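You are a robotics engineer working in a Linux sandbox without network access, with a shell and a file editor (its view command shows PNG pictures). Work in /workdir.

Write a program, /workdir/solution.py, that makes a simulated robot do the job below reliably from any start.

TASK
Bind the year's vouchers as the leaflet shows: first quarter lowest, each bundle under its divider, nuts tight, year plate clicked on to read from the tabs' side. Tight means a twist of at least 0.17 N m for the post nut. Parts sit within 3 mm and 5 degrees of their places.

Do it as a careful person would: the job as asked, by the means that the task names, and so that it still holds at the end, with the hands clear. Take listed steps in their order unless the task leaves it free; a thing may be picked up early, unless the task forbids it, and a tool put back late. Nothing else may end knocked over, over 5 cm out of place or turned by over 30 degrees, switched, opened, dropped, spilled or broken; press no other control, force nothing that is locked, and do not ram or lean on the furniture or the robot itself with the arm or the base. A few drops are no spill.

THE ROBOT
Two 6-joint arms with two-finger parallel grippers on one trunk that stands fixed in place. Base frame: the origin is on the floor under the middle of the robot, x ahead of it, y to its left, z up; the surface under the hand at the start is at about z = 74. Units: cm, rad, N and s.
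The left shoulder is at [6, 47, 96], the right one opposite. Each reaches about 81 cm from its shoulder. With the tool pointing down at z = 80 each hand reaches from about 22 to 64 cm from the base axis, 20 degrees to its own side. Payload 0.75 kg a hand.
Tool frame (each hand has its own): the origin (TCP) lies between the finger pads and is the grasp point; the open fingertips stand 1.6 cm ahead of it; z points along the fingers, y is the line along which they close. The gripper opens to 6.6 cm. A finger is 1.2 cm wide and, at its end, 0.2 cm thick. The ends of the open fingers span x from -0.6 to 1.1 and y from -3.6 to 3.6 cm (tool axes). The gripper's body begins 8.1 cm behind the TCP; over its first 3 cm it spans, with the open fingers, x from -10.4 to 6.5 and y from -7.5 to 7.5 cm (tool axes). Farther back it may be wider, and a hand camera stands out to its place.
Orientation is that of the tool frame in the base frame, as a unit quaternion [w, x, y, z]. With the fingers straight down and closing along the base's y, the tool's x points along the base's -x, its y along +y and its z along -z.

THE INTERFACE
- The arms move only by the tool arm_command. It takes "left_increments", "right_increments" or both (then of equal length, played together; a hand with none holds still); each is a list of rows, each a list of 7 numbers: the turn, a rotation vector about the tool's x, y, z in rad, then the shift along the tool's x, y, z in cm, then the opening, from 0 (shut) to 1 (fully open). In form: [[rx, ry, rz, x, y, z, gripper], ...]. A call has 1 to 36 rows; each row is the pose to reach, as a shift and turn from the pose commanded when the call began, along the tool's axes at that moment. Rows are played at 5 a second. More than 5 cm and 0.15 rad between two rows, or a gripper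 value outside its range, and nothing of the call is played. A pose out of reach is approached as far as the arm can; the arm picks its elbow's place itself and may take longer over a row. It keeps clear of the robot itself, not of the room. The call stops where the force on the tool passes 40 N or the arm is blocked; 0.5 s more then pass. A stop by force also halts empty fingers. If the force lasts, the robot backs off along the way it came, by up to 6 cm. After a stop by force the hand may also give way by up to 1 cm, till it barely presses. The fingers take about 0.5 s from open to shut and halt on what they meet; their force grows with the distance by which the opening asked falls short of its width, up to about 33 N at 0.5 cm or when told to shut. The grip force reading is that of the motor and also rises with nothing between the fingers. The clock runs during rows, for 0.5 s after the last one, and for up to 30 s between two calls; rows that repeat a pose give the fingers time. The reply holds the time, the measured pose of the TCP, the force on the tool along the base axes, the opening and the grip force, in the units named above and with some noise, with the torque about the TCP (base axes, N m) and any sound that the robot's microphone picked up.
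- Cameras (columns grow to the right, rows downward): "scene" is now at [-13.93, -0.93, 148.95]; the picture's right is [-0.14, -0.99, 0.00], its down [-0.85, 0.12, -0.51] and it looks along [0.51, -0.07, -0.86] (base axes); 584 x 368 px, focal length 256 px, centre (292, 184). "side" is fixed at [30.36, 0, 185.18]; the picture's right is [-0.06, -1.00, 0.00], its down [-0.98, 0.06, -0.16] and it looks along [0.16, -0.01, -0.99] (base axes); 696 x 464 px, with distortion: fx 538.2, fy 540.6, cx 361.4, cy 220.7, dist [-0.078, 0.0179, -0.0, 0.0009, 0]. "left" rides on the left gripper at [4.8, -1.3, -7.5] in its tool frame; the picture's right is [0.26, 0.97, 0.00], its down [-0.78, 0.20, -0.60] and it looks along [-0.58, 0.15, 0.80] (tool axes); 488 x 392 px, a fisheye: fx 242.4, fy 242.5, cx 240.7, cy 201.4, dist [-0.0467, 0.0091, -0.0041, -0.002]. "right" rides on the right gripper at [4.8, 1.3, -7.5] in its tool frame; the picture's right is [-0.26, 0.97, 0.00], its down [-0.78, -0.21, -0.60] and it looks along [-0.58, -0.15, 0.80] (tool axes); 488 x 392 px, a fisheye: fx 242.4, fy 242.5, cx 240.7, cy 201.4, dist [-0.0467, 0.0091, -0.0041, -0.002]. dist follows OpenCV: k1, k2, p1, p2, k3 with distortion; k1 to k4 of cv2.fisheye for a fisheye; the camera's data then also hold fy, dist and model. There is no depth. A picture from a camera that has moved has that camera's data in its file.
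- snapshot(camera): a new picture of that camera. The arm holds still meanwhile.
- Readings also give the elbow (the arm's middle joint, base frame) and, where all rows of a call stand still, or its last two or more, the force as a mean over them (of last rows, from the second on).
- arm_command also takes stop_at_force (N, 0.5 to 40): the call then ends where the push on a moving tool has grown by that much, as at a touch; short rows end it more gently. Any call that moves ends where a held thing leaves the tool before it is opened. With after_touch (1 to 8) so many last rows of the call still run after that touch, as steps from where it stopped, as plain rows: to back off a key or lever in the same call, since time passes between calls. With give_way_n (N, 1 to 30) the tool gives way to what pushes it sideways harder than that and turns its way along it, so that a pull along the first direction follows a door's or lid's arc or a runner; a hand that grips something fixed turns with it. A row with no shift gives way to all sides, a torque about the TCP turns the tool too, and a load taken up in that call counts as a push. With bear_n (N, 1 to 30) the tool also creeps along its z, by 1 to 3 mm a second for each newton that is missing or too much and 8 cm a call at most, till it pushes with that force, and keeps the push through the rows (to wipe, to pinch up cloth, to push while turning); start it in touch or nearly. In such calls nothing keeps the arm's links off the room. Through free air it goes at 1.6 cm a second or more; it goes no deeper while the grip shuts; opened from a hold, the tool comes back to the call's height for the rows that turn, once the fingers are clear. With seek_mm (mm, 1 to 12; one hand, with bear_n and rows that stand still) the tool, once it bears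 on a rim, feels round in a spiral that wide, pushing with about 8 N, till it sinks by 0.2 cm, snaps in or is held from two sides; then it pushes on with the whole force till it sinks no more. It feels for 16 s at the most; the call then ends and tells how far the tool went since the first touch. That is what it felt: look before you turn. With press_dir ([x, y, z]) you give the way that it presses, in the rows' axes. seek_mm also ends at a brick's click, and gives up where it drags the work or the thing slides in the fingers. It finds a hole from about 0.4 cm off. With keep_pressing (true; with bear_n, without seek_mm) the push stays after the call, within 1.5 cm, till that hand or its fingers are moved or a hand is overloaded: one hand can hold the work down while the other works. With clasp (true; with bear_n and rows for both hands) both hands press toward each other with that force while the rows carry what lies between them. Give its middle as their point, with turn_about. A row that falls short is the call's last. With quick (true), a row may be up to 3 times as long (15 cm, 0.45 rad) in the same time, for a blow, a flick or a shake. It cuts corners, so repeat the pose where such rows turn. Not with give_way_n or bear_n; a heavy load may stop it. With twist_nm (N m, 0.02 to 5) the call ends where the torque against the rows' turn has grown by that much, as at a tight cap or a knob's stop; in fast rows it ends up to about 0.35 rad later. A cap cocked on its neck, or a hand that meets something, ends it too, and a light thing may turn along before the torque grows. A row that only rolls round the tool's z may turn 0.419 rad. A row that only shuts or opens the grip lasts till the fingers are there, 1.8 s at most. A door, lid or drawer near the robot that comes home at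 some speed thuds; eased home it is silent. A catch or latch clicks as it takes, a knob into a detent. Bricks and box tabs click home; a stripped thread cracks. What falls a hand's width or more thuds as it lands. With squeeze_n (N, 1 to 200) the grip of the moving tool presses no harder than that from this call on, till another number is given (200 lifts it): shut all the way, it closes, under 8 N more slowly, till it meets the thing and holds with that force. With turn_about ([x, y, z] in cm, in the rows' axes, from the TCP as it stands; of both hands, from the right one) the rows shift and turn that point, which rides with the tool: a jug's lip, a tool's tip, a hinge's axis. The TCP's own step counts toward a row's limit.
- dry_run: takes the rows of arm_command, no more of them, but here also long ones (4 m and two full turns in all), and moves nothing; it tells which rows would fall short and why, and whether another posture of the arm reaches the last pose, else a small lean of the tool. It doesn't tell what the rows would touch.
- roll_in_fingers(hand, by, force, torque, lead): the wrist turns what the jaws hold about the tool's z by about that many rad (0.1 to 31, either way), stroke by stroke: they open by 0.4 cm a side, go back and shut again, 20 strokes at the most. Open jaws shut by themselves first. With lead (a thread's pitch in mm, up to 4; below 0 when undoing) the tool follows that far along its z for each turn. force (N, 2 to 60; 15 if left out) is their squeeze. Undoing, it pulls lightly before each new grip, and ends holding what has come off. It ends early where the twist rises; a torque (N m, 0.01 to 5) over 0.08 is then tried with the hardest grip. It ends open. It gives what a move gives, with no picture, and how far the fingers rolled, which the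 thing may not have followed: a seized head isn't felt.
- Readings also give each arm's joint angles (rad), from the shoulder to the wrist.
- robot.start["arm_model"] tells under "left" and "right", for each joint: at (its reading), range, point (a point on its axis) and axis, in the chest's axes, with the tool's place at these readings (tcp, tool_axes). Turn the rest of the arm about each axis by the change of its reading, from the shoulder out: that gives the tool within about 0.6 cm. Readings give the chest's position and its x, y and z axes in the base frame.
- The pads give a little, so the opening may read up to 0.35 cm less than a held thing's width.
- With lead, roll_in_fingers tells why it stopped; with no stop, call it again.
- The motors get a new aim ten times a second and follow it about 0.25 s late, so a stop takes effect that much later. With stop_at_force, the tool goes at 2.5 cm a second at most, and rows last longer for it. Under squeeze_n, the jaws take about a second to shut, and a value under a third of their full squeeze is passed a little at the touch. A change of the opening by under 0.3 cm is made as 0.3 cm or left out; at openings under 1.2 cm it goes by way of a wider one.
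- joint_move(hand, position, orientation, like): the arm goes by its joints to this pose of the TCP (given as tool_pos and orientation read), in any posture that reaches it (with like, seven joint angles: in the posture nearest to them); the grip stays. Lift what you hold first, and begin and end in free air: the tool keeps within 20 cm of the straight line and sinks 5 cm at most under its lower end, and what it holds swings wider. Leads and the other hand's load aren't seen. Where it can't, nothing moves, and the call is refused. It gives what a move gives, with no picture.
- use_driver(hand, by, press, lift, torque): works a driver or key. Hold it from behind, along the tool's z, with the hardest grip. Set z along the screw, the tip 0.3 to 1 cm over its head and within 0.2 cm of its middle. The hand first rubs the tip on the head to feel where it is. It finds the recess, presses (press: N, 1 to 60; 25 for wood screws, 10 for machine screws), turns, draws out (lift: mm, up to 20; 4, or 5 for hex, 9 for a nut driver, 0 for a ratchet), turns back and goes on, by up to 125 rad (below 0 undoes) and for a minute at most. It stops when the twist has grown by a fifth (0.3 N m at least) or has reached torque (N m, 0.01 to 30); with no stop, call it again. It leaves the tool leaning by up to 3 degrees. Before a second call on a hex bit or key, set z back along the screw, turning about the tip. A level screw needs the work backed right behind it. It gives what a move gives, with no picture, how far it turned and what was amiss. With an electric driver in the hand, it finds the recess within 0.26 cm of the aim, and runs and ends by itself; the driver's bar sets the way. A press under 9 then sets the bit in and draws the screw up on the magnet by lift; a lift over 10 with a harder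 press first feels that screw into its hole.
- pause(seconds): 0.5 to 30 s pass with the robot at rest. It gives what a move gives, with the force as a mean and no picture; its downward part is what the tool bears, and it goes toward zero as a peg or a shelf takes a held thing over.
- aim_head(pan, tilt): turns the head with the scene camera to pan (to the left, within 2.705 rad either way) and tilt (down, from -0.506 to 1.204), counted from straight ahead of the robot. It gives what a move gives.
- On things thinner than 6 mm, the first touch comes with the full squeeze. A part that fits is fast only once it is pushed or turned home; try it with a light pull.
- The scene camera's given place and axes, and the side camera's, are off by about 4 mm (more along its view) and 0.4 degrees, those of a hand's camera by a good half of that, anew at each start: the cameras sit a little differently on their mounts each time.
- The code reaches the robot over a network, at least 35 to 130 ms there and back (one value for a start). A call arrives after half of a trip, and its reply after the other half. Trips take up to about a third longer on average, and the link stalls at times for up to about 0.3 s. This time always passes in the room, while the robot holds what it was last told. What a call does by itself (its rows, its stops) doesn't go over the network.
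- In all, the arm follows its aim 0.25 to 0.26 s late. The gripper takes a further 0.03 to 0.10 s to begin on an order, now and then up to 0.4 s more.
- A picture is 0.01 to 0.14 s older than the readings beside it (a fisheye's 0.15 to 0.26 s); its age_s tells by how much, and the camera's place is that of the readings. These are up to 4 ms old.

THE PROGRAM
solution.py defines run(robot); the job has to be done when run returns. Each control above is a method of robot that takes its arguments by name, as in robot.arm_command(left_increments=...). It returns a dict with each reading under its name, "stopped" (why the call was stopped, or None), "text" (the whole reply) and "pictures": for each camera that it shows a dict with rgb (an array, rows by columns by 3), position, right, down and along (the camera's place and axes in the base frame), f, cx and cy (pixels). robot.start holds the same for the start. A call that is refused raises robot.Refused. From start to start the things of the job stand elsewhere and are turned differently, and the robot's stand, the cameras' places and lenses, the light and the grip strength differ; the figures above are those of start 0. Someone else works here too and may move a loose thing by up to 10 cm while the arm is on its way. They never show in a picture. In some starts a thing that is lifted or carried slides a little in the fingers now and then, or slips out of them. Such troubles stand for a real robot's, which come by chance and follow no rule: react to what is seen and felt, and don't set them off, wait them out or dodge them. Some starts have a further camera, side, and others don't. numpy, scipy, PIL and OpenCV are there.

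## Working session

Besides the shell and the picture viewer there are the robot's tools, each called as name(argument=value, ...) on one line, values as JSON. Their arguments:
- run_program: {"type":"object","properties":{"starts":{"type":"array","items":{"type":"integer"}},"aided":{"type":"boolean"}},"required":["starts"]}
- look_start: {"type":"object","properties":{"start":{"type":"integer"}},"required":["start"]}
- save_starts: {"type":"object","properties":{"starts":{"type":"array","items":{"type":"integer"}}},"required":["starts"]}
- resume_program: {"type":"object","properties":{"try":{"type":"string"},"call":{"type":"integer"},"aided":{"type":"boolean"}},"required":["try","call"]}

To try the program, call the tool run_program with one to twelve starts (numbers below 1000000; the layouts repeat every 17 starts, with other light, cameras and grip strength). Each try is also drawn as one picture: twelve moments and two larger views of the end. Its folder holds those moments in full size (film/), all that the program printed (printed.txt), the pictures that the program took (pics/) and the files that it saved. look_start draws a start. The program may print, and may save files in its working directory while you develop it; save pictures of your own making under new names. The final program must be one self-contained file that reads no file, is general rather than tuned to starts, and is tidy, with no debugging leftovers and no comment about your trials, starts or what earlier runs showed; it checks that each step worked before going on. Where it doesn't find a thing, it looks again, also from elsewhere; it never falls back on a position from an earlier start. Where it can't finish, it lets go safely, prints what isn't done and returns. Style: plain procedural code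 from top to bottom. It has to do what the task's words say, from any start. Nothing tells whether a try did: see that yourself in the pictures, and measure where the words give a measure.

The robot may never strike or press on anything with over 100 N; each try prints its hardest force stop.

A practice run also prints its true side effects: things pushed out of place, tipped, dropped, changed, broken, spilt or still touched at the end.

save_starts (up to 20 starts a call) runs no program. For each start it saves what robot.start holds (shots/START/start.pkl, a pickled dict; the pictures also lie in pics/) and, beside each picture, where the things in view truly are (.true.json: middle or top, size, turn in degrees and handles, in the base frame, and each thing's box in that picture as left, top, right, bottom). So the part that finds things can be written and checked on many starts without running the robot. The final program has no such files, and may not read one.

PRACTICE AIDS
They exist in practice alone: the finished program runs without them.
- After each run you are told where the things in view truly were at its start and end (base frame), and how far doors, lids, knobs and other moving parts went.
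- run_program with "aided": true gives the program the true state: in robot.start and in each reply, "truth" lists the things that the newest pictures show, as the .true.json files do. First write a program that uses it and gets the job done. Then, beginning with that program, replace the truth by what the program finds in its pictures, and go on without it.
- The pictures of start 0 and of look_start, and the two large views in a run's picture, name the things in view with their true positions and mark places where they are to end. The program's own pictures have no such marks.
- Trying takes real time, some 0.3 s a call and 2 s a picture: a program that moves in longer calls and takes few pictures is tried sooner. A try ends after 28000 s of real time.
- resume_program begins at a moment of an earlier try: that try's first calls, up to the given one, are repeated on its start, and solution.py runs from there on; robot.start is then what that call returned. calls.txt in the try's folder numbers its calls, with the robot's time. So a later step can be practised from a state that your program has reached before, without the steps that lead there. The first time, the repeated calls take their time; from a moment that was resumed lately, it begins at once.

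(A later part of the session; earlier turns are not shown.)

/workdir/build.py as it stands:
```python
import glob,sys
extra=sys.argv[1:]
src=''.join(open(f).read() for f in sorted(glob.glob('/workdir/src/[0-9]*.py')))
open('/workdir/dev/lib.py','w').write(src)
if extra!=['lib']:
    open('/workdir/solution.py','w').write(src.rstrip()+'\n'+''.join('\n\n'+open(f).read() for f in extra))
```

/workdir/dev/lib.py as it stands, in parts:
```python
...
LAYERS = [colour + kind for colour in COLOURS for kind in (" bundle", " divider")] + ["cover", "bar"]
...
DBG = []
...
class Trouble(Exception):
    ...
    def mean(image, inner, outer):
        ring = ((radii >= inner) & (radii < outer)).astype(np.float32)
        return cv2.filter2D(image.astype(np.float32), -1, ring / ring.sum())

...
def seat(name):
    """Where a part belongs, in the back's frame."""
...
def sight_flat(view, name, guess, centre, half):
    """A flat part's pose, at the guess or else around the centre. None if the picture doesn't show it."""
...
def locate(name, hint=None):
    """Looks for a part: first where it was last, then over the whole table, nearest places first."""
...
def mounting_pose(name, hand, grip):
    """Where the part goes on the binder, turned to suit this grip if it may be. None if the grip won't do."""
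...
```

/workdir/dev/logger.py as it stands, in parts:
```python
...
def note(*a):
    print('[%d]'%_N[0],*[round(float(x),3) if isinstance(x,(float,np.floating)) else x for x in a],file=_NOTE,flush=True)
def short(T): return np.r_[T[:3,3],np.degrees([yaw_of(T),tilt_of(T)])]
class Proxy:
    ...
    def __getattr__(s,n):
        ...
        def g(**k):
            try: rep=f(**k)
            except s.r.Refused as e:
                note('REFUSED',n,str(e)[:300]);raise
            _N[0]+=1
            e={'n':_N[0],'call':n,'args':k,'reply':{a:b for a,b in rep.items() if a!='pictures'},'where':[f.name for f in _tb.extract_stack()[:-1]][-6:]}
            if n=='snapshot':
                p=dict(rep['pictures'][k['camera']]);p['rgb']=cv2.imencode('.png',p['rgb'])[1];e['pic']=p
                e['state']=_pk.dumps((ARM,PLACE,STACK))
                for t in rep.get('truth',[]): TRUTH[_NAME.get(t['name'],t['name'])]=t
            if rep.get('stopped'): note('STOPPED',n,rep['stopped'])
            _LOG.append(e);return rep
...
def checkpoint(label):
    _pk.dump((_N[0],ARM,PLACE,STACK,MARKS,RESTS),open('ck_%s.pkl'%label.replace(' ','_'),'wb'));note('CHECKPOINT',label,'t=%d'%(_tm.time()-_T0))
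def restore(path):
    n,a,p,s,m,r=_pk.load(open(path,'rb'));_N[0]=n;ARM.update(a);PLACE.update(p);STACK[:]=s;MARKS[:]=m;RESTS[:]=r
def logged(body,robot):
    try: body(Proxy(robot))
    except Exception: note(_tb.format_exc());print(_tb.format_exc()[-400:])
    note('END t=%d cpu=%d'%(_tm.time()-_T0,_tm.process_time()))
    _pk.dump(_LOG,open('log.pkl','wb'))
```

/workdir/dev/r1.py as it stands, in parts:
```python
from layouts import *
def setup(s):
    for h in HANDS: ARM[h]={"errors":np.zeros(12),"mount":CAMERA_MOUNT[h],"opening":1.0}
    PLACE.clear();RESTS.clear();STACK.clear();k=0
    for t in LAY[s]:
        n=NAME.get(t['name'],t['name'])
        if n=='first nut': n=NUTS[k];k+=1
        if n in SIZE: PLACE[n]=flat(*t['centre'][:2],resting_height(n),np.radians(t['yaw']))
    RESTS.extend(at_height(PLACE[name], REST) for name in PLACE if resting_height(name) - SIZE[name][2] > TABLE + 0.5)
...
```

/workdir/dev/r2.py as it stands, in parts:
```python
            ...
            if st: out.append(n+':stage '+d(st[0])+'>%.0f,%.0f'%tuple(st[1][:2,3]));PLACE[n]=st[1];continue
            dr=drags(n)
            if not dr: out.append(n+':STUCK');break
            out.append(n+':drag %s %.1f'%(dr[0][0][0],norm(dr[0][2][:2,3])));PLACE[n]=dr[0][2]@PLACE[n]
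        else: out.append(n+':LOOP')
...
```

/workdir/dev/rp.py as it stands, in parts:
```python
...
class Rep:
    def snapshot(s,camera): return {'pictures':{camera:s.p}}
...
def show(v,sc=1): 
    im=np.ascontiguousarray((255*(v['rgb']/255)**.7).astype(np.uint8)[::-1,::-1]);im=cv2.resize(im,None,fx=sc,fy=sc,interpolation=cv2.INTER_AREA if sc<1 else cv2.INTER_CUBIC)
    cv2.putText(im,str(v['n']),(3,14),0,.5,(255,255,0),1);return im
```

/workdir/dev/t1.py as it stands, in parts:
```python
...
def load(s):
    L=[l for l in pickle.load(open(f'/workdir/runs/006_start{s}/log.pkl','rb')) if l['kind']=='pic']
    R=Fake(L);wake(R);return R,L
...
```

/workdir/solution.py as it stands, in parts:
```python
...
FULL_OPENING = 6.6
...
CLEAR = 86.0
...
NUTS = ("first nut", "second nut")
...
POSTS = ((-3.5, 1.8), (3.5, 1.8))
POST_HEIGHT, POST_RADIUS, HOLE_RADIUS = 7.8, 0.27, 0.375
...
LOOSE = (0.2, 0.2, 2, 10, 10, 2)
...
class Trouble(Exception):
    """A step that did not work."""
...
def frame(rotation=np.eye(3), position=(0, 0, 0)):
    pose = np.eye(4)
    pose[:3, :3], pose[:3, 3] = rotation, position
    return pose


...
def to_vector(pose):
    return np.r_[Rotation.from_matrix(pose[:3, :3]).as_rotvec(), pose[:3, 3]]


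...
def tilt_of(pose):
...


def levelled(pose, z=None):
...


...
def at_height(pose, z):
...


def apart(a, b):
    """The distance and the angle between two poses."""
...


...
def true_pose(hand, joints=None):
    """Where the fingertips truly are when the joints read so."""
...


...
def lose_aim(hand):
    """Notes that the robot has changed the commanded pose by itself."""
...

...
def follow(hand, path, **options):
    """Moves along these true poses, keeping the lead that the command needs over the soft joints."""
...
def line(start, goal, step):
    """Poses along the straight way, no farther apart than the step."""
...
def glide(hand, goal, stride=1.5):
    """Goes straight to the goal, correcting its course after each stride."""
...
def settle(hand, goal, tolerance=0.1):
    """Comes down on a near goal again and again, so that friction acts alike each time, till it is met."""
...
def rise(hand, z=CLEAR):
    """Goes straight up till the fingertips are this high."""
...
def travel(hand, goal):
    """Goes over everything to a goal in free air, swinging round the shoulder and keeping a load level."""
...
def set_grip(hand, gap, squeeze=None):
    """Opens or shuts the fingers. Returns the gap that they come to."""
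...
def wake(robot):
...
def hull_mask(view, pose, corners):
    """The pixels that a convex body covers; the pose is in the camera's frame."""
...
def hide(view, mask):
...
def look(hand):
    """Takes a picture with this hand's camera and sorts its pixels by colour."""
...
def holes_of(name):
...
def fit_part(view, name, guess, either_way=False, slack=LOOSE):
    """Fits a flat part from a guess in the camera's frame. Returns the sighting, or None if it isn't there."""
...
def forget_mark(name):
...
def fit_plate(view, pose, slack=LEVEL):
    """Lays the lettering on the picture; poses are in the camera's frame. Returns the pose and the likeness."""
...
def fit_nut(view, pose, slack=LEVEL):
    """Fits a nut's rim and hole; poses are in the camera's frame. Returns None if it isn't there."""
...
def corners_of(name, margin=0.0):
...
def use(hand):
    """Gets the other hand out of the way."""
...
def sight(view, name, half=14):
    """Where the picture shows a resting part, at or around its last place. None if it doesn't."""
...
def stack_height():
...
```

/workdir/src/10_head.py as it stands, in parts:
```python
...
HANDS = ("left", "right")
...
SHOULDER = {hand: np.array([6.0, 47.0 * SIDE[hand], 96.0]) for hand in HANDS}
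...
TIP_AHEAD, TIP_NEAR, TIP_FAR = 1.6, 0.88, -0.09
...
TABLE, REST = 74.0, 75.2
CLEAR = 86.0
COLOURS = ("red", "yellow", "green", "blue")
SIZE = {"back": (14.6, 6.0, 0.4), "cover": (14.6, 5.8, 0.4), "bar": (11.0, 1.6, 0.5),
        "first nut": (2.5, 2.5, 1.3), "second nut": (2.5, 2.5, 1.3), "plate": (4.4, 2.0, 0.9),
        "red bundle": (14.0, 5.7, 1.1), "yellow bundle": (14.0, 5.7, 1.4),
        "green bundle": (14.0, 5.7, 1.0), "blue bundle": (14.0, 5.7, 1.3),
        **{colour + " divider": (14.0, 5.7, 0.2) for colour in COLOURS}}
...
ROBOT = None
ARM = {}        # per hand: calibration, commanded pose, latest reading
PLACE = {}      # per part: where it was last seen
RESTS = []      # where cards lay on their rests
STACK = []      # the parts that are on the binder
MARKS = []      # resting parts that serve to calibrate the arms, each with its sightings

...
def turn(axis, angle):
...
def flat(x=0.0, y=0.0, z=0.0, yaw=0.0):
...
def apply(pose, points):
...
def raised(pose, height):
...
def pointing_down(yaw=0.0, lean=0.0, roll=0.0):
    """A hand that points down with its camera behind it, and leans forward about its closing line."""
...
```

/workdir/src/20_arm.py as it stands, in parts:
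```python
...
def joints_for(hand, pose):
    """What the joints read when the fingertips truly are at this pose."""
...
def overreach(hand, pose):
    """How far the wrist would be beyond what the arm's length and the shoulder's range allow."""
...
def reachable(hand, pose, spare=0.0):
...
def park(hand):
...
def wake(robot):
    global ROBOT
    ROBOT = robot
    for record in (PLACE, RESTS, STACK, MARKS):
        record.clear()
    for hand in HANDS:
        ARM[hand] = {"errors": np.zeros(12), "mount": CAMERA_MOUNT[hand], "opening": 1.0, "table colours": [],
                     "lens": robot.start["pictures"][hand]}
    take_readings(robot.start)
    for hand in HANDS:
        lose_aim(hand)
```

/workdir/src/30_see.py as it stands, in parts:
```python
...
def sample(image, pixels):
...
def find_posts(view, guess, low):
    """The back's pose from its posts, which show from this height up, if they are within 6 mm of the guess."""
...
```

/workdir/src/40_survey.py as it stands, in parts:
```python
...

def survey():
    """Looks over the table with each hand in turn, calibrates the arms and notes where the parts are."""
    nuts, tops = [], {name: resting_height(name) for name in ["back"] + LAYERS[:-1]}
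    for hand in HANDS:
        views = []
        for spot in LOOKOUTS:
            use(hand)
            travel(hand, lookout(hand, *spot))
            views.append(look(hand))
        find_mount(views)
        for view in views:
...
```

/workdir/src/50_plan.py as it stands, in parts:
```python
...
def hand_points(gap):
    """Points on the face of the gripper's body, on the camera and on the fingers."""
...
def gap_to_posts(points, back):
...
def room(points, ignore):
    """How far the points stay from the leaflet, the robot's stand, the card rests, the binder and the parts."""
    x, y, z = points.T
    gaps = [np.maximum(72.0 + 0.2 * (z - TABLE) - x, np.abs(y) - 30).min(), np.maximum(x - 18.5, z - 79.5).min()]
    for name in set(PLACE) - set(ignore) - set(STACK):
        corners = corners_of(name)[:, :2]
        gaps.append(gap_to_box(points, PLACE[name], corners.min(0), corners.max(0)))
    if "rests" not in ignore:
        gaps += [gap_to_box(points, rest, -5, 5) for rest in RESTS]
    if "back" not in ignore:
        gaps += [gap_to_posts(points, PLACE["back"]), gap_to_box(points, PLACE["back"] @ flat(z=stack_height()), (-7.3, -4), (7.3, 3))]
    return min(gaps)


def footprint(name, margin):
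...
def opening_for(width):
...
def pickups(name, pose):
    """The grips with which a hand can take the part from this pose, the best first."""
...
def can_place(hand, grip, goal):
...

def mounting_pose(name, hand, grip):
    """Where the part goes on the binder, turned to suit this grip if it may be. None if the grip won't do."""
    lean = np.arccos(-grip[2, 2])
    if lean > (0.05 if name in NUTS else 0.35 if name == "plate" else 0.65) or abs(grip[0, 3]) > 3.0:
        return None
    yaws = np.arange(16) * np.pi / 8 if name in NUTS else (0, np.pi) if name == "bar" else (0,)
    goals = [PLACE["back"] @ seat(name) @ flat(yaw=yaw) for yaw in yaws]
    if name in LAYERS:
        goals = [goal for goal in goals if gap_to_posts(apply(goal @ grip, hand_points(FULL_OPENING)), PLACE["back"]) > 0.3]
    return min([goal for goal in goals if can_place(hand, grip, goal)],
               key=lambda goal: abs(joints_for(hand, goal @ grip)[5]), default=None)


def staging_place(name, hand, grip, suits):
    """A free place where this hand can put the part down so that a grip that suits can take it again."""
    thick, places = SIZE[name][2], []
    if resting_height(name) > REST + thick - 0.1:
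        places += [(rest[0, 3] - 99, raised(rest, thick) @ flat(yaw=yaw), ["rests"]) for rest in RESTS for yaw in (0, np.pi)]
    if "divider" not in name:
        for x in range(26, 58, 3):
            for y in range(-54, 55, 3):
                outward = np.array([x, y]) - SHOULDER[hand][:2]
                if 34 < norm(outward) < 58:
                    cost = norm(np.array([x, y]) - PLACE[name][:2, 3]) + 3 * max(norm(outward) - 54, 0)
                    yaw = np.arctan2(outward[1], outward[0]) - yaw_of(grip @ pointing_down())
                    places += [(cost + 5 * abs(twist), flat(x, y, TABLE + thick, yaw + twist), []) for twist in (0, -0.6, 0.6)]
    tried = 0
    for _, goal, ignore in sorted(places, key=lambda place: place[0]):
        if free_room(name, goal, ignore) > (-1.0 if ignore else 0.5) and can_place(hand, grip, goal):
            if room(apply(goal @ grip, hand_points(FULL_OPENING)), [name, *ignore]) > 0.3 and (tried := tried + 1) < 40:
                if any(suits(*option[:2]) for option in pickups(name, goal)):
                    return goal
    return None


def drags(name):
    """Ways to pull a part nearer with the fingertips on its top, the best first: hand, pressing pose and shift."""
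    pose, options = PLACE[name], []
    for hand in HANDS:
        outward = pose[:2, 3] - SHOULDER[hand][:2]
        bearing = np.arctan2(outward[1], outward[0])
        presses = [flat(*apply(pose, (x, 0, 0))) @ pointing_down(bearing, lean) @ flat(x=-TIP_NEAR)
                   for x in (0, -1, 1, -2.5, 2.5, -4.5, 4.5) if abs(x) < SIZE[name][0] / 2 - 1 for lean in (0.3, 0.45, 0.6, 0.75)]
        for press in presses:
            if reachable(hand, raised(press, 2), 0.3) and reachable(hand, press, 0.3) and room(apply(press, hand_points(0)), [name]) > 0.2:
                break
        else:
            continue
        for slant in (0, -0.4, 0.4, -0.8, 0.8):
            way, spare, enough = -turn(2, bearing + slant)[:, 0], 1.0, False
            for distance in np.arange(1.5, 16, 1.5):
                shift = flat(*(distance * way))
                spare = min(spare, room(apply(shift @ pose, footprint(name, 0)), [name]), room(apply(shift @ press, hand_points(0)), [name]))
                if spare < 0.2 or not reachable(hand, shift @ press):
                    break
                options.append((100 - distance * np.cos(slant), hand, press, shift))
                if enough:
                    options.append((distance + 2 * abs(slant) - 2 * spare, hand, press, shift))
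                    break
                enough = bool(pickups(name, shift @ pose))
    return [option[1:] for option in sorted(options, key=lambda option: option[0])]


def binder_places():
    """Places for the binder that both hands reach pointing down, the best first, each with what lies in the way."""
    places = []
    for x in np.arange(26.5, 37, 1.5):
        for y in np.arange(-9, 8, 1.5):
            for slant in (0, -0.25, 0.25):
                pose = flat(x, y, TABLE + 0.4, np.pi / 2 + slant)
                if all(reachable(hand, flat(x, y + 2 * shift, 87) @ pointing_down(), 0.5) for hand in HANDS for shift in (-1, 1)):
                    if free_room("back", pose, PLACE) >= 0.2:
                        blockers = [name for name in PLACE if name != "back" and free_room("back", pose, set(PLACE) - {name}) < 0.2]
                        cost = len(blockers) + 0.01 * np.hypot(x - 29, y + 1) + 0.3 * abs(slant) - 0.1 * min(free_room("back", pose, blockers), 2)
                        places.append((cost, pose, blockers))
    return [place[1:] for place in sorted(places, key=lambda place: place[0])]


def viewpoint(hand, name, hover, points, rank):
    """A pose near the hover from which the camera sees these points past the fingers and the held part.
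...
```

View /workdir/pics/a.png

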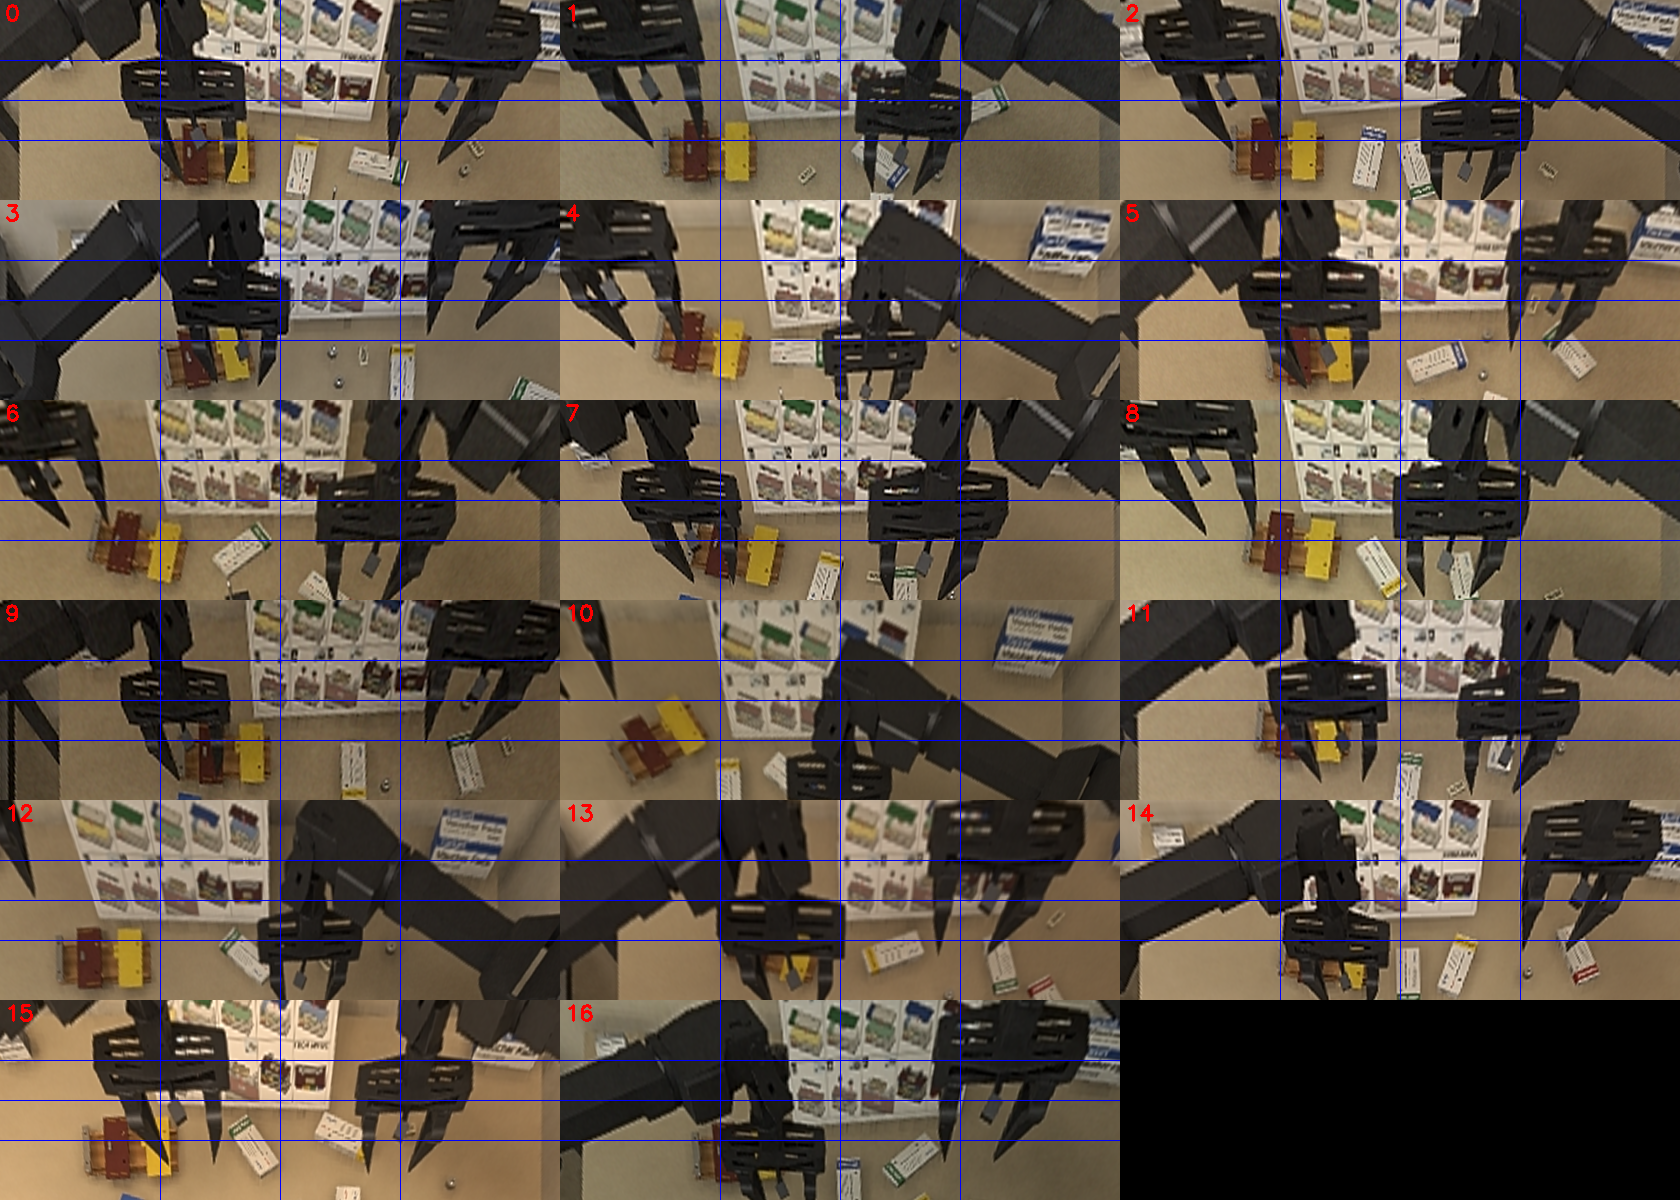

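```bash
cd /workdir; python3 - <<'E'
p='src/10_head.py';s=open(p).read()
s=s.replace('''RESTS = []      # where cards lay on their rests
''','''RESTS = []      # where cards lay on their rests
LEAFLET = []    # the middle of the leaflet's foot
''').replace('''CLEAR = 86.0
''','''CLEAR = 86.0
STAND_EDGE, STAND_TOP, LEAFLET_WIDTH = 18.5, 79.5, 45.0
''')
open(p,'w').write(s)
p='src/20_arm.py';s=open(p).read()
s=s.replace("(PLACE, RESTS, STACK, MARKS)","(PLACE, RESTS, LEAFLET, STACK, MARKS)")
open(p,'w').write(s)
p='src/40_survey.py';s=open(p).read()
s=s.replace('''def survey():
    """Looks over the table with each hand in turn, calibrates the arms and notes where the parts are."""
''','''def find_leaflet(picture):
    """The middle of the foot of the white board that stands behind the work."""
    x, y = np.meshgrid(np.arange(58, 98, 0.5), np.arange(-58, 58, 0.5), indexing="ij")
    rays = (np.dstack([x, y, 0 * x + TABLE]) - picture["position"]) @ np.transpose([picture[axis] for axis in ("right", "down", "along")])
    logs = np.log(8 + sample(picture["rgb"].astype(np.float32), rays[..., :2] / rays[..., 2:] * picture["f"] + (picture["cx"], picture["cy"])))
    blue = logs[..., 2] - logs[..., 0]
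    pattern = np.full((20, int(2 * LEAFLET_WIDTH) + 16), -0.7, np.float32)
    pattern[8:, 8:-8] = 1
    _, _, _, (j, i) = cv2.minMaxLoc(cv2.matchTemplate(np.clip((blue - np.median(blue[:20])) / 0.15, 0, 1), pattern, cv2.TM_CCORR))
    return x[i + 8, 0], y[0, j + pattern.shape[1] // 2]


def survey():
    """Looks over the table with the head and each hand, calibrates the arms and notes where things are."""
    for hand in HANDS:
        park(hand)
    ROBOT.aim_head(pan=0.0, tilt=0.8)
    LEAFLET[:] = find_leaflet(ROBOT.snapshot(camera="scene")["pictures"]["scene"])
''')
open(p,'w').write(s)
p='src/50_plan.py';s=open(p).read()
s=s.replace('''    gaps = [np.maximum(72.0 + 0.2 * (z - TABLE) - x, np.abs(y) - 30).min(), np.maximum(x - 18.5, z - 79.5).min()]
''','''    gaps = [np.maximum(LEAFLET[0] - 2 + 0.2 * (z - TABLE) - x, np.abs(y - LEAFLET[1]) - LEAFLET_WIDTH / 2 - 1.5).min(),
            np.maximum(x - STAND_EDGE, z - STAND_TOP).min()]
''')
old=s[s.index('def drags(name):'):s.index('def binder_places')]
new='''def pressing_pose(name, hand):
    """The most upright pose in which the shut fingertips reach the part's top near its middle, or None."""
    outward = PLACE[name][:2, 3] - SHOULDER[hand][:2]
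    for x in (0, -1, 1, -2.5, 2.5, -4.5, 4.5)[:7 if SIZE[name][0] > 5 else 3]:
        for lean in (0.3, 0.45, 0.6, 0.75):
            press = flat(*apply(PLACE[name], (x, 0, 0)), np.arctan2(outward[1], outward[0])) @ pointing_down(0, lean) @ flat(x=-TIP_NEAR)
            points = apply(press, hand_points(0))
            if reachable(hand, raised(press, 2), 0.3) and min(room(points, [name]), gap_to_posts(points, PLACE["back"])) > 0.2:
                return press
    return None


def drags(name, suits):
    """Ways to pull a part nearer with the fingertips on its top, the best first: hand, pressing pose and shift."""
    pose, options = PLACE[name], []
    needed = min(room(apply(pose, footprint(name, 0)), [name]), 0.3) - 0.05
    for hand in HANDS:
        press = pressing_pose(name, hand)
        for slant in () if press is None else (0, -0.3, 0.3, -0.6, 0.6, -0.9, 0.9):
            way, spare, gain = -turn(2, slant) @ press[:3, 2] * (1, 1, 0) / norm(press[:2, 2]), 1.0, 0
            for distance in np.arange(1.5, 16, 1.5):
                shift = flat(*(distance * way))
                spare = min(spare, room(apply(shift @ pose, footprint(name, 0)), [name]), room(apply(shift @ press, hand_points(0)), [name]))
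                if spare < needed or not reachable(hand, shift @ press):
                    break
                options.append((60 - 25 * gain - distance * np.cos(slant) * (1 if gain < 2 else -1) - 4 * spare, hand, press, shift))
                if gain == 2:
                    break
                ways = pickups(name, shift @ pose)
                gain = bool(ways) + any(suits(*option[:2]) for option in ways)
    return [option[1:] for option in sorted(options, key=lambda option: option[0])]


'''
s=s.replace(old,new)
open(p,'w').write(s)
p='dev/r1.py';s=open(p).read()
s=s.replace("def setup(s):\n","LF=[(75,0),(76,2),(78,6),(75,-14),(74,-5),(77,-4),(77,6),(77,-1),(78,3),(76,-14),(71,4),(80,-7),(76,22),(75,-22),(76,3),(78,10),(75,-10)]\ndef setup(s):\n    LEAFLET[:]=LF[s]\n")
open(p,'w').write(s)
p='dev/logger.py';s=open(p).read()
s=s.replace("STACK,MARKS,RESTS),open","STACK,MARKS,RESTS,LEAFLET),open").replace("n,a,p,s,m,r=_pk.load(open(path,'rb'));","n,a,p,s,m,r,l=_pk.load(open(path,'rb'));LEAFLET[:]=l;").replace("_pk.dumps((ARM,PLACE,STACK))","_pk.dumps(({h:{k:v for k,v in a.items() if k!='lens'} for h,a in ARM.items()},PLACE,STACK))")
open(p,'w').write(s)
E
sed -i 's/drags(n)/drags(n,suits)/' dev/r2.py; python3 build.py lib; cd dev; python3 r2.py; python3 - <<'E'
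from r1 import *
print([(s,np.round(np.array(find_leaflet(pickle.load(open(f'/workdir/shots/{s}/start.pkl','rb'))['pictures']['scene']))-LF[s]).tolist()) for s in range(17)])
E
```

```text
0 [26.5  4.5] 1.82 [] 5s| yellowB:drag r 9.0 | yellowB:stage r l0.30 o-0.4>47,-12 | yellowD:stage l l0.60 o0.8>43,16
1 [28.   4.5] 1.57 [] 4s| greenB:drag r 3.0 | greenB:drag r 15.0 | greenB:stage r l0.45 o1.6>56,-45 | plate:stage l l0.45 o-0.4>53,18
2 [28.  -1.5] 1.57 [] 2s| greenB:r l0.60 o-0.7 | blueB:l l0.60 o0.7 | first nut:stage r l0.45 o-0.4>56,-24
3 [29.5 -1.5] 1.57 [] 3s| yellowD:stage l l0.60 o5.6>46,15 | first nut:stage r l0.15 o0.4>53,-21 | second nut:stage r l0.60 o0.2>53,-21 | plate:stage r l0.45 o-0.4>56,-24
4 [26.5 -1.5] 1.57 [] 2s| greenB:STUCK | first nut:stage l l0.72 o0.2>47,12 | second nut:stage r l0.45 o0.4>56,-30
5 [29.5 -1.5] 1.57 [] 4s| blueB:drag r 12.0 | first nut:stage r l0.15 o0.3>53,-21 | second nut:stage r l0.45 o-0.0>56,-24 | plate:drag r 1.5 | plate:drag r 9.0
6 [28.  3.] 1.57 [] 2s| greenB:l l0.60 o1.7 | first nut:stage r l0.45 o0.1>44,-9 | plate:stage r l0.60 o-0.0>56,-27
7 [35.5  0. ] 1.82 [] 2s| plate:stage r l0.60 o0.3>50,-15
8 [26.5 -1.5] 1.57 [] 5s| yellowB:drag l 6.0 | yellowB:drag l 4.5
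9 [28.  -1.5] 1.57 [] 3s| yellowD:stage l l0.60 o5.6>46,14 | first nut:stage r l0.72 o-0.3>56,-39
10 [29.5  1.5] 1.57 [] 4s| greenB:stage r l0.60 o-0.3>56,-27 | blueB:drag l 7.5
11 [29.5 -1.5] 1.57 [] 4s| greenB:drag l 3.0 | greenB:l l0.60 o-0.3 | first nut:stage r l0.15 o-0.0>56,-39
12 [26.5  4.5] 1.57 [] 3s| greenB:drag l 1.5 | greenB:drag l 15.0 | greenB:stage r l0.45 o0.6>41,-3 | first nut:stage r l0.30 o0.3>56,-30 | plate:stage r l0.60 o-0.3>53,-21
13 [28.  -1.5] 1.57 [] 4s| yellowB:drag r 10.5 | yellowB:drag l 3.0 | plate:drag r 9.0
14 [29.5 -1.5] 1.57 [] 3s| yellowB:stage r l0.60 o0.7>50,-18 | greenB:stage r l0.72 o-3.2>47,-12
15 [26.5  4.5] 1.57 [] 4s| yellowB:stage r l0.72 o-1.7>56,-27 | greenB:drag l 3.0 | greenB:drag l 15.0 | greenB:stage r l0.60 o-0.3>44,-6 | plate:stage r l0.45 o-0.0>56,-30
16 [26.5 -1.5] 1.57 [] 3s| greenB:drag r 10.5 | blueB:stage r l0.72 o0.7>47,-12
[(0, [2.0, 16.0]), (1, [-1.0, 0.0]), (2, [-0.0, -3.0]), (3, [0.0, 19.0]), (4, [-10.0, 5.0]), (5, [0.0, -4.0]), (6, [-0.0, 1.0]), (7, [-2.0, 32.0]), (8, [-2.0, 0.0]), (9, [0.0, -2.0]), (10, [0.0, 1.0]), (11, [-4.0, 20.0]), (12, [-2.0, 4.0]), (13, [0.0, -5.0]), (14, [0.0, 0.0]), (15, [0.0, -1.0]), (16, [0.0, 2.0])]
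```

```bash
cd /workdir/dev; python3 - <<'E'
from r1 import *
setup(4);n='green bundle';PLACE['back']=flat(26.5,-1.5,74.4,1.57);STACK[:]=LAYERS[:4]
print(PLACE[n][:3,3],[ (k,v[:2,3]) for k,v in PLACE.items() if norm((v-PLACE[n])[:2,3])<22])
for h in HANDS:
    p=pressing_pose(n,h);print(h,p)
    if p is not None: print(room(apply(p,hand_points(0)),[n]),room(apply(PLACE[n],footprint(n,0)),[n]))
for lean in (.3,.45,.6,.75):
    print(lean,[max(r for r in np.arange(55,78,.25) if reachable('left',flat(6+r,47,z)@pointing_down(0,lean)@flat(x=-TIP_NEAR),.3)) for z in (75,77,80,86)])
E
```

```text
[66.4  9.9 75. ] [('yellow divider', array([66.9, 27.6])), ('green bundle', array([66.4,  9.9])), ('first nut', array([60.2,  0.4]))]
left [[-0.62  0.52  0.58 66.95]
 [ 0.38  0.85 -0.36  9.56]
 [-0.68  0.   -0.73 75.6 ]
 [ 0.    0.    0.    1.  ]]
3.0665721967449286 2.3308800982340543
right None
0.3 [np.float64(64.75), np.float64(65.0), np.float64(64.75), np.float64(64.0)]
0.45 [np.float64(67.75), np.float64(68.0), np.float64(68.0), np.float64(67.25)]
0.6 [np.float64(70.0), np.float64(70.5), np.float64(71.0), np.float64(70.5)]
0.75 [np.float64(72.25), np.float64(72.75), np.float64(73.5), np.float64(73.25)]
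```

```bash
cd /workdir/dev; python3 - <<'E'
from r1 import *
setup(4);n='green bundle';PLACE['back']=flat(26.5,-1.5,74.4,1.57);STACK[:]=LAYERS[:4]
p=pressing_pose(n,'left');print(joints_for('left',p),overreach('left',p),overreach('left',raised(p,2)))
for d in (1.5,3,4.5):
    sh=flat(-.85*d,.52*d);print(reachable('left',sh@p),overreach('left',sh@p),room(apply(sh@PLACE[n],footprint(n,0)),[n]))
print(len(drags(n,lambda h,g:mounting_pose(n,h,g) is not None)))
E
```

```text
[-0.55  1.11  0.89  0.    0.39  0.  ] -1.679032241446599 -2.2927832240897104
False -3.1736952744864766 1.6787995767931356
False -4.668358169743264 2.2349530689535015
False -6.16302091541332 2.873037892449343
0
```

```bash
cd /workdir; python3 - <<'E'
p='src/50_plan.py';s=open(p).read()
old=s[s.index('def pressing_pose'):s.index('def binder_places')]
new='''def pressing_pose(name, hand, spot):
    """The most upright pose in which the shut fingertips bear on this spot of a part's top, or None."""
    for lean in (0.3, 0.45, 0.6, 0.75):
        press = spot @ pointing_down(0, lean) @ flat(x=-TIP_NEAR)
        points = apply(press, hand_points(0))
        if reachable(hand, raised(press, 2), 0.3) and min(room(points, [name]), gap_to_posts(points, PLACE["back"])) > 0.2:
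            return press
    return None


def drags(name, suits):
    """Ways to pull a part nearer with the fingertips, the best first: the hand, its first and last pose, the shift."""
    pose, options = PLACE[name], []
    needed = min(room(apply(pose, footprint(name, 0)), [name]), 0.3) - 0.05
    for hand in HANDS:
        outward = pose[:2, 3] - SHOULDER[hand][:2]
        spots = [flat(*apply(pose, (x, 0, 0)), np.arctan2(outward[1], outward[0]))
                 for x in (0, -1, 1, -2.5, 2.5, -4.5, 4.5) if abs(x) < SIZE[name][0] / 2 - 1]
        spot = next((spot for spot in spots if pressing_pose(name, hand, spot) is not None), None)
        for slant in () if spot is None else (0, -0.3, 0.3, -0.6, 0.6, -0.9, 0.9):
            spare, gain = 1.0, 0
            for distance in np.arange(1.5, 16, 1.5):
                shift = flat(*(-distance * turn(2, slant) @ spot[:3, 0]))
                spare, end = min(spare, room(apply(shift @ pose, footprint(name, 0)), [name])), pressing_pose(name, hand, shift @ spot)
                if spare < needed or end is None:
                    break
                cost = 60 - 25 * gain - distance * np.cos(slant) * (1 if gain < 2 else -1) - 4 * spare
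                options.append((cost, hand, pressing_pose(name, hand, spot), end, shift))
                if gain == 2:
                    break
                ways = pickups(name, shift @ pose)
                gain = bool(ways) + any(suits(*option[:2]) for option in ways)
    return [option[1:] for option in sorted(options, key=lambda option: option[0])]


'''
s=s.replace(old,new)
open(p,'w').write(s)
p='src/40_survey.py';s=open(p).read()
s=s.replace('''    blue = logs[..., 2] - logs[..., 0]
''','''    blue, light = logs[..., 2] - logs[..., 0], logs.mean(2)
    white = np.clip((blue - np.median(blue[:20])) / 0.15, 0, 1) * (light > np.median(light[:20]) - 0.4)
''').replace("cv2.matchTemplate(np.clip((blue - np.median(blue[:20])) / 0.15, 0, 1), pattern","cv2.matchTemplate(white, pattern")
open(p,'w').write(s)
E
sed -i 's/dr\[0\]\[2\]/dr[0][3]/g' dev/r2.py; python3 build.py lib; cd dev; python3 r2.py | cut -c1-230
```

```text
0 [26.5  4.5] 1.82 [] 6s| yellowB:drag r 10.5 | yellowD:stage l l0.60 o0.8>43,16
1 [28.   4.5] 1.57 [] 5s| greenB:drag r 13.5 | plate:stage l l0.45 o-0.4>53,18
2 [28.  -1.5] 1.57 [] 2s| greenB:r l0.60 o-0.7 | blueB:l l0.60 o0.7 | first nut:stage r l0.45 o-0.4>56,-24
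3 [29.5 -1.5] 1.57 [] 4s| yellowD:stage l l0.60 o5.6>46,15 | first nut:stage r l0.15 o0.4>53,-21 | second nut:stage r l0.60 o0.2>53,-21 | plate:stage r l0.45 o-0.4>56,-24
4 [26.5 -1.5] 1.57 [] 4s| greenB:drag l 9.0 | first nut:stage l l0.72 o0.2>47,12 | second nut:stage r l0.45 o0.4>56,-30
5 [29.5 -1.5] 1.57 [] 4s| blueB:drag r 12.0 | first nut:stage r l0.15 o0.3>53,-21 | second nut:stage r l0.45 o-0.0>56,-24 | plate:drag r 15.0
6 [28.  3.] 1.57 [] 3s| greenB:l l0.60 o1.7 | first nut:stage r l0.45 o0.1>44,-9 | plate:stage r l0.60 o-0.0>56,-27
7 [35.5  0. ] 1.82 [] 2s| plate:stage r l0.60 o0.3>50,-15
8 [26.5 -1.5] 1.57 [] 5s| yellowB:drag r 7.5
9 [28.  -1.5] 1.57 [] 3s| yellowD:stage l l0.60 o5.6>46,14 | first nut:stage r l0.72 o-0.3>56,-39
10 [29.5  1.5] 1.57 [] 4s| greenB:stage r l0.60 o-0.3>56,-27 | blueB:drag l 7.5
11 [29.5 -1.5] 1.57 [] 4s| greenB:drag l 3.0 | greenB:l l0.60 o-0.3 | first nut:stage r l0.15 o-0.0>56,-39
12 [26.5  4.5] 1.57 [] 4s| greenB:drag l 13.5 | first nut:stage r l0.30 o0.3>56,-30 | plate:stage r l0.60 o-0.3>53,-21
13 [28.  -1.5] 1.57 [] 5s| yellowB:drag r 15.0 | plate:drag r 9.0
14 [29.5 -1.5] 1.57 [] 3s| yellowB:stage r l0.60 o0.7>50,-18 | greenB:stage r l0.72 o-3.2>47,-12
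15 [26.5  4.5] 1.57 [] 5s| yellowB:stage r l0.72 o-1.7>56,-27 | greenB:drag l 12.0 | plate:stage r l0.45 o-0.0>56,-30
16 [26.5 -1.5] 1.57 [] 4s| greenB:drag r 10.5 | blueB:stage r l0.72 o0.7>47,-12
```

```bash
cd /workdir; cat > src/60_handle.py <<'E'

# ---------------------------------------------------------------- taking and putting down

def squeeze_for(name):
    return 10 if "divider" in name else 25


def holds(hand):
    return ARM[hand]["opening"] == 0 and ARM[hand]["gap"] > 1


def check_hold(view, name):
    """Notes how the picture shows the part to sit in the fingers, and hides it in the picture."""
    arm = ARM[view["hand"]]
    if not holds(view["hand"]):
        raise Trouble(f"the {name} has left the fingers")
    expected = inv(arm["mount"]) @ arm["held"]
    slips = [flat(), flat(z=0.4), frame(turn(1, 0.2)), frame(turn(1, -0.2)), flat(x=0.6), flat(x=-0.6)]
    for guess in [inv(arm["mount"]) @ slip @ arm["held"] for slip in slips]:
        if name in NUTS:
            pose = fit_nut(view, guess, (0.03, 0.03, 0.001, 1, 1, 0.1))
        elif name == "plate":
            pose, likeness = fit_plate(view, guess, (0.03, 0.1, 0.1, 1, 1, 0.1))
            pose = pose if likeness > 0.8 else None
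        else:
            sighting = fit_part(view, name, guess, slack=(0.01, 0.2, 0.2, 2, 1, 1) if name == "bar" else LOOSE)
            pose = sighting and sighting["pose"]
        if pose is not None:
            arm["held"] = arm["mount"] @ pose
            hide(view, hull_mask(view, pose, corners_of(name)))
            return apart(expected, pose)
    raise Trouble(f"the {name} does not sit in the fingers as it should")


def confirm_place(hand, name):
    """Looks at a part once more. False if it isn't where it was thought to be."""
    last, pose = PLACE[name], sight(look(hand), name)
    if pose is None:
        locate(name)
        return False
    PLACE[name] = pose
    return apart(last, pose)[0] < 1.2 and (apart(last, pose)[1] < 0.15 or name in NUTS)


def take(hand, name, grip, width):
    """Takes a part up, after two looks at it. False if it has to be planned anew."""
    use(hand)
    travel(hand, at_height(PLACE[name] @ grip, CLEAR))
    set_grip(hand, FULL_OPENING)
    if not confirm_place(hand, name):
        return False
    follow(hand, line(true_pose(hand), raised(PLACE[name] @ grip, 3.0), 1.5))
    if not confirm_place(hand, name):
        return False
    goal = PLACE[name] @ grip
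    if opening_for(width) < FULL_OPENING:
        set_grip(hand, opening_for(width))
    settle(hand, raised(goal, 0.6 - grip[2, 3]))
    glide(hand, goal)
    gap = set_grip(hand, 0, squeeze_for(name))
    if not width - 0.6 < gap < width + 0.3:
        set_grip(hand, opening_for(width))
        raise Trouble(f"the fingers missed the {name}")
    ARM[hand]["held"] = inv(true_pose(hand)) @ PLACE[name]
    forget_mark(name)
    rise(hand)
    return True


def let_go(hand):
    set_grip(hand, opening_for(ARM[hand]["gap"]))
    rise(hand)


def put_down(hand, name, goal):
    arm = ARM[hand]
    travel(hand, at_height(goal @ inv(arm["held"]), CLEAR))
    check_hold(look(hand), name)
    pose = goal @ inv(arm["held"])
    pose = at_height(pose, max(pose[2, 3], TABLE + 0.1))
    follow(hand, line(true_pose(hand), raised(pose, 2.5), 1.5))
    settle(hand, raised(pose, 0.8), 0.25)
    glide(hand, raised(pose, -0.1))
    let_go(hand)
    PLACE[name] = goal


def bear_down(hand, path, force):
    """Moves along these poses while pressing straight down."""
    down = true_pose(hand)[:3, :3].T @ (0, 0, -1)
    reply = follow(hand, path, bear_n=force, press_dir=down.tolist())
    lose_aim(hand)
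    return reply


def drag(name, hand, start, end, shift):
    """Pulls a part over the table with the fingertips on its top."""
    use(hand)
    travel(hand, at_height(start, CLEAR))
    set_grip(hand, FULL_OPENING)
    planned = PLACE[name]
    if not confirm_place(hand, name):
        return
    start, end = (flat(*(PLACE[name] - planned)[:3, 3]) @ pose for pose in (start, end))
    set_grip(hand, 0, 10)
    follow(hand, line(true_pose(hand), raised(start, 3), 1.5))
    settle(hand, raised(start, 0.5), 0.25)
    forget_mark(name)
    lift = true_pose(hand)[2, 3] - start[2, 3]
    bear_down(hand, [raised(pose, lift) for pose in [start] * 7 + line(start, end, 0.65)], 3)
    PLACE[name] = shift @ PLACE[name]
    rise(hand)
    set_grip(hand, FULL_OPENING)
    confirm_place(hand, name)


def fetch(name, suits):
    """Gets a part into a hand, in a grip that suits, if need be by way of a handier place. Returns the hand."""
    if name not in PLACE:
        locate(name, "cover" if name == "bar" else None)
    for _ in range(10):
        options = pickups(name, PLACE[name])
        if direct := next((option for option in options if suits(*option[:2])), None):
            if take(direct[0], name, *direct[1:]):
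                return direct[0]
            continue
        for hand, grip, width in options[:4]:
            if (place := staging_place(name, hand, grip, suits)) is not None:
                if take(hand, name, grip, width):
                    put_down(hand, name, place)
                break
        else:
            ways = drags(name, suits)
            if not ways:
                break
            drag(name, *ways[0])
    raise Trouble(f"the {name} can't be taken")
E
cat > src/70_mount.py <<'E'

# ---------------------------------------------------------------- the steps of the job

def set_out_binder():
    """Moves the binder's back to where both hands reach it pointing down."""
    goal, blockers = binder_places()[0]
    hand = fetch("back", lambda hand, grip: can_place(hand, grip, goal))
    put_down(hand, "back", goal)
    if not confirm_place(hand, "back"):
        raise Trouble("the binder is not where it was put")


def hover_over_posts(hand, name):
    """The hand's pose with the held part just over the posts' tips."""
    goal = mounting_pose(name, hand, inv(ARM[hand]["held"]), False)
    return at_height(goal, PLACE["back"][2, 3] + POST_HEIGHT + SIZE[name][2] + 0.3) @ inv(ARM[hand]["held"])


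def aim_at_posts(hand, name, rank):
    """Measures the posts and the held part in one picture, and brings the part just over the tips."""
    for rank in range(rank, rank + 4):
        points = apply(PLACE["back"], [(*post, POST_HEIGHT - down) for post in POSTS for down in (0, 1.2)])
        travel(hand, viewpoint(hand, name, hover_over_posts(hand, name), points, rank))
        view = look(hand)
        check_hold(view, name)
        back = find_posts(view, PLACE["back"], stack_height())
        note('posts', name, rank, np.array(DBG), None if back is None else to_vector(inv(PLACE['back']) @ back)[2:] * [57, 10, 10, 10])
        if back is not None:
            PLACE["back"] = back
            break
        if (back := sight(view, "back")) is not None:
            PLACE["back"] = back
    else:
        raise Trouble("the posts can't be made out")
    follow(hand, line(true_pose(hand), raised(hover_over_posts(hand, name), 2), 1.5))
    for _ in range(3):
        settle(hand, hover_over_posts(hand, name), 0.05)
        slip, twist = check_hold(look(hand), name)
        note('hover', slip, twist, to_vector(inv(hover_over_posts(hand, name)) @ true_pose(hand)) * [57, 57, 57, 10, 10, 10])
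        if slip + 3 * twist < 0.06:
            return


def thread(hand, name):
    """Lowers the held layer over the posts and lets it go on the stack."""
    arm = ARM[hand]
    for attempt in range(5):
        aim_at_posts(hand, name, attempt % 3)
        follow(hand, line(true_pose(hand), raised(true_pose(hand), -1.3), 0.4))
        slip = check_hold(look(hand), name)
        holes = apply(true_pose(hand) @ arm["held"], [(*hole, -SIZE[name][2]) for hole in holes_of(name)])
        note('in', np.array(slip), holes[:, 2] - PLACE["back"][2, 3] - POST_HEIGHT, arm['force'])
        if holes[:, 2].max() < PLACE["back"][2, 3] + POST_HEIGHT - 0.4:
            break
        rise(hand)
    else:
        raise Trouble(f"the {name} does not go over the posts")
    end = mounting_pose(name, hand, inv(arm["held"]), False) @ inv(arm["held"])
    glide(hand, at_height(end, max(end[2, 3], PLACE["back"][2, 3] + stack_height() + 0.15)))
    note('down', arm['force'], to_vector(inv(end) @ true_pose(hand)) * [57, 57, 57, 10, 10, 10])
    let_go(hand)


def is_seated(view, name):
    """Whether the picture shows the layer in its place on the binder, whose place is then noted anew."""
    goal = PLACE["back"] @ seat(name)
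    pose = sight_flat(view, name, goal, goal[:2, 3], 4)
    note('seated', name, None if pose is None else to_vector(inv(goal) @ pose) * [57, 57, 57, 10, 10, 10])
    if pose is None or tilt_of(pose) > 0.05 or abs(pose[2, 3] - goal[2, 3]) > 0.35 or apart(goal, pose)[0] > 2.5:
        return False
    if name != "bar":
        PLACE["back"] = levelled(pose @ inv(seat(name)), PLACE["back"][2, 3])
    return name == "bar" or apart(goal, pose)[1] < 0.4


def add_layer(name):
    hand = fetch(name, lambda hand, grip: mounting_pose(name, hand, grip) is not None)
    thread(hand, name)
    set_grip(hand, FULL_OPENING)
    if not is_seated(look(hand), name):
        raise Trouble(f"the {name} is not seen on the stack")
    STACK.append(name)
E
python3 - <<'E'
p='/workdir/src/50_plan.py';s=open(p).read()
old=s[s.index('def mounting_pose'):s.index('def staging_place')]
new='''def mounting_pose(name, hand, grip):
    """Where the part goes on the binder, turned to suit this grip if it may be."""
    yaws = np.arange(16) * np.pi / 8 if name in NUTS else (0, np.pi) if name == "bar" else (0,)
    return min([PLACE["back"] @ seat(name) @ flat(yaw=yaw) for yaw in yaws],
               key=lambda goal: abs(joints_for(hand, goal @ grip)[5]) - 9 * can_place(hand, grip, goal))


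def can_mount(name, hand, grip):
    if np.arccos(-grip[2, 2]) > (0.05 if name in NUTS else 0.35 if name == "plate" else 0.65) or abs(grip[0, 3]) > 3.0:
        return False
    goal = mounting_pose(name, hand, grip)
    return can_place(hand, grip, goal) and (name not in LAYERS or gap_to_posts(apply(goal @ grip, hand_points(FULL_OPENING)), PLACE["back"]) > 0.3)


'''
s=s.replace(old,new);open(p,'w').write(s)
p='/workdir/src/70_mount.py';s=open(p).read()
s=s.replace(', False)',')').replace("lambda hand, grip: mounting_pose(name, hand, grip) is not None","lambda hand, grip: can_mount(name, hand, grip)");open(p,'w').write(s)
E
sed -i 's/mounting_pose(n,h,g) is not None/can_mount(n,h,g)/' dev/r2.py
cat >> dev/logger.py <<'E'
def tr(n):
    t=TRUTH.get(n);return t and (t['centre'],t['yaw'],t['tilt'])
def _wrap(fn,show):
    f=globals()[fn]
    def g(*a,**k):
        try: r=f(*a,**k)
        except Trouble as e: note(fn,'TROUBLE',e);raise
        note(fn,*show(r,*a));return r
    globals()[fn]=g
_wrap('take',lambda r,h,n,g,w:(h,n,'lean %.2f off %.1f'%(np.arccos(-g[2,2]),g[0,3]),r,ARM[h]['gap'],short(PLACE[n])))
_wrap('put_down',lambda r,h,n,g:(h,n,short(g)))
_wrap('drag',lambda r,n,h,a,b,s:(h,n,s[:2,3],short(PLACE[n])))
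_wrap('locate',lambda r,n,*a:(n,short(PLACE[n])))
E
cat > dev/exp5.py <<'E'
def body(robot):
    wake(robot)
    survey();note(LEAFLET,[n for n in SIZE if n not in PLACE]);checkpoint('survey')
    set_out_binder();checkpoint('binder')
    for name in LAYERS:
        add_layer(name);note(tr(name),tr('back'));checkpoint(name)
def run(robot): logged(body,robot)
E
python3 build.py dev/logger.py dev/exp5.py; python3 -m pyflakes solution.py 2>/dev/null | head; python3 -c "import ast;ast.parse(open('solution.py').read())"
```

```text
(no output)
```

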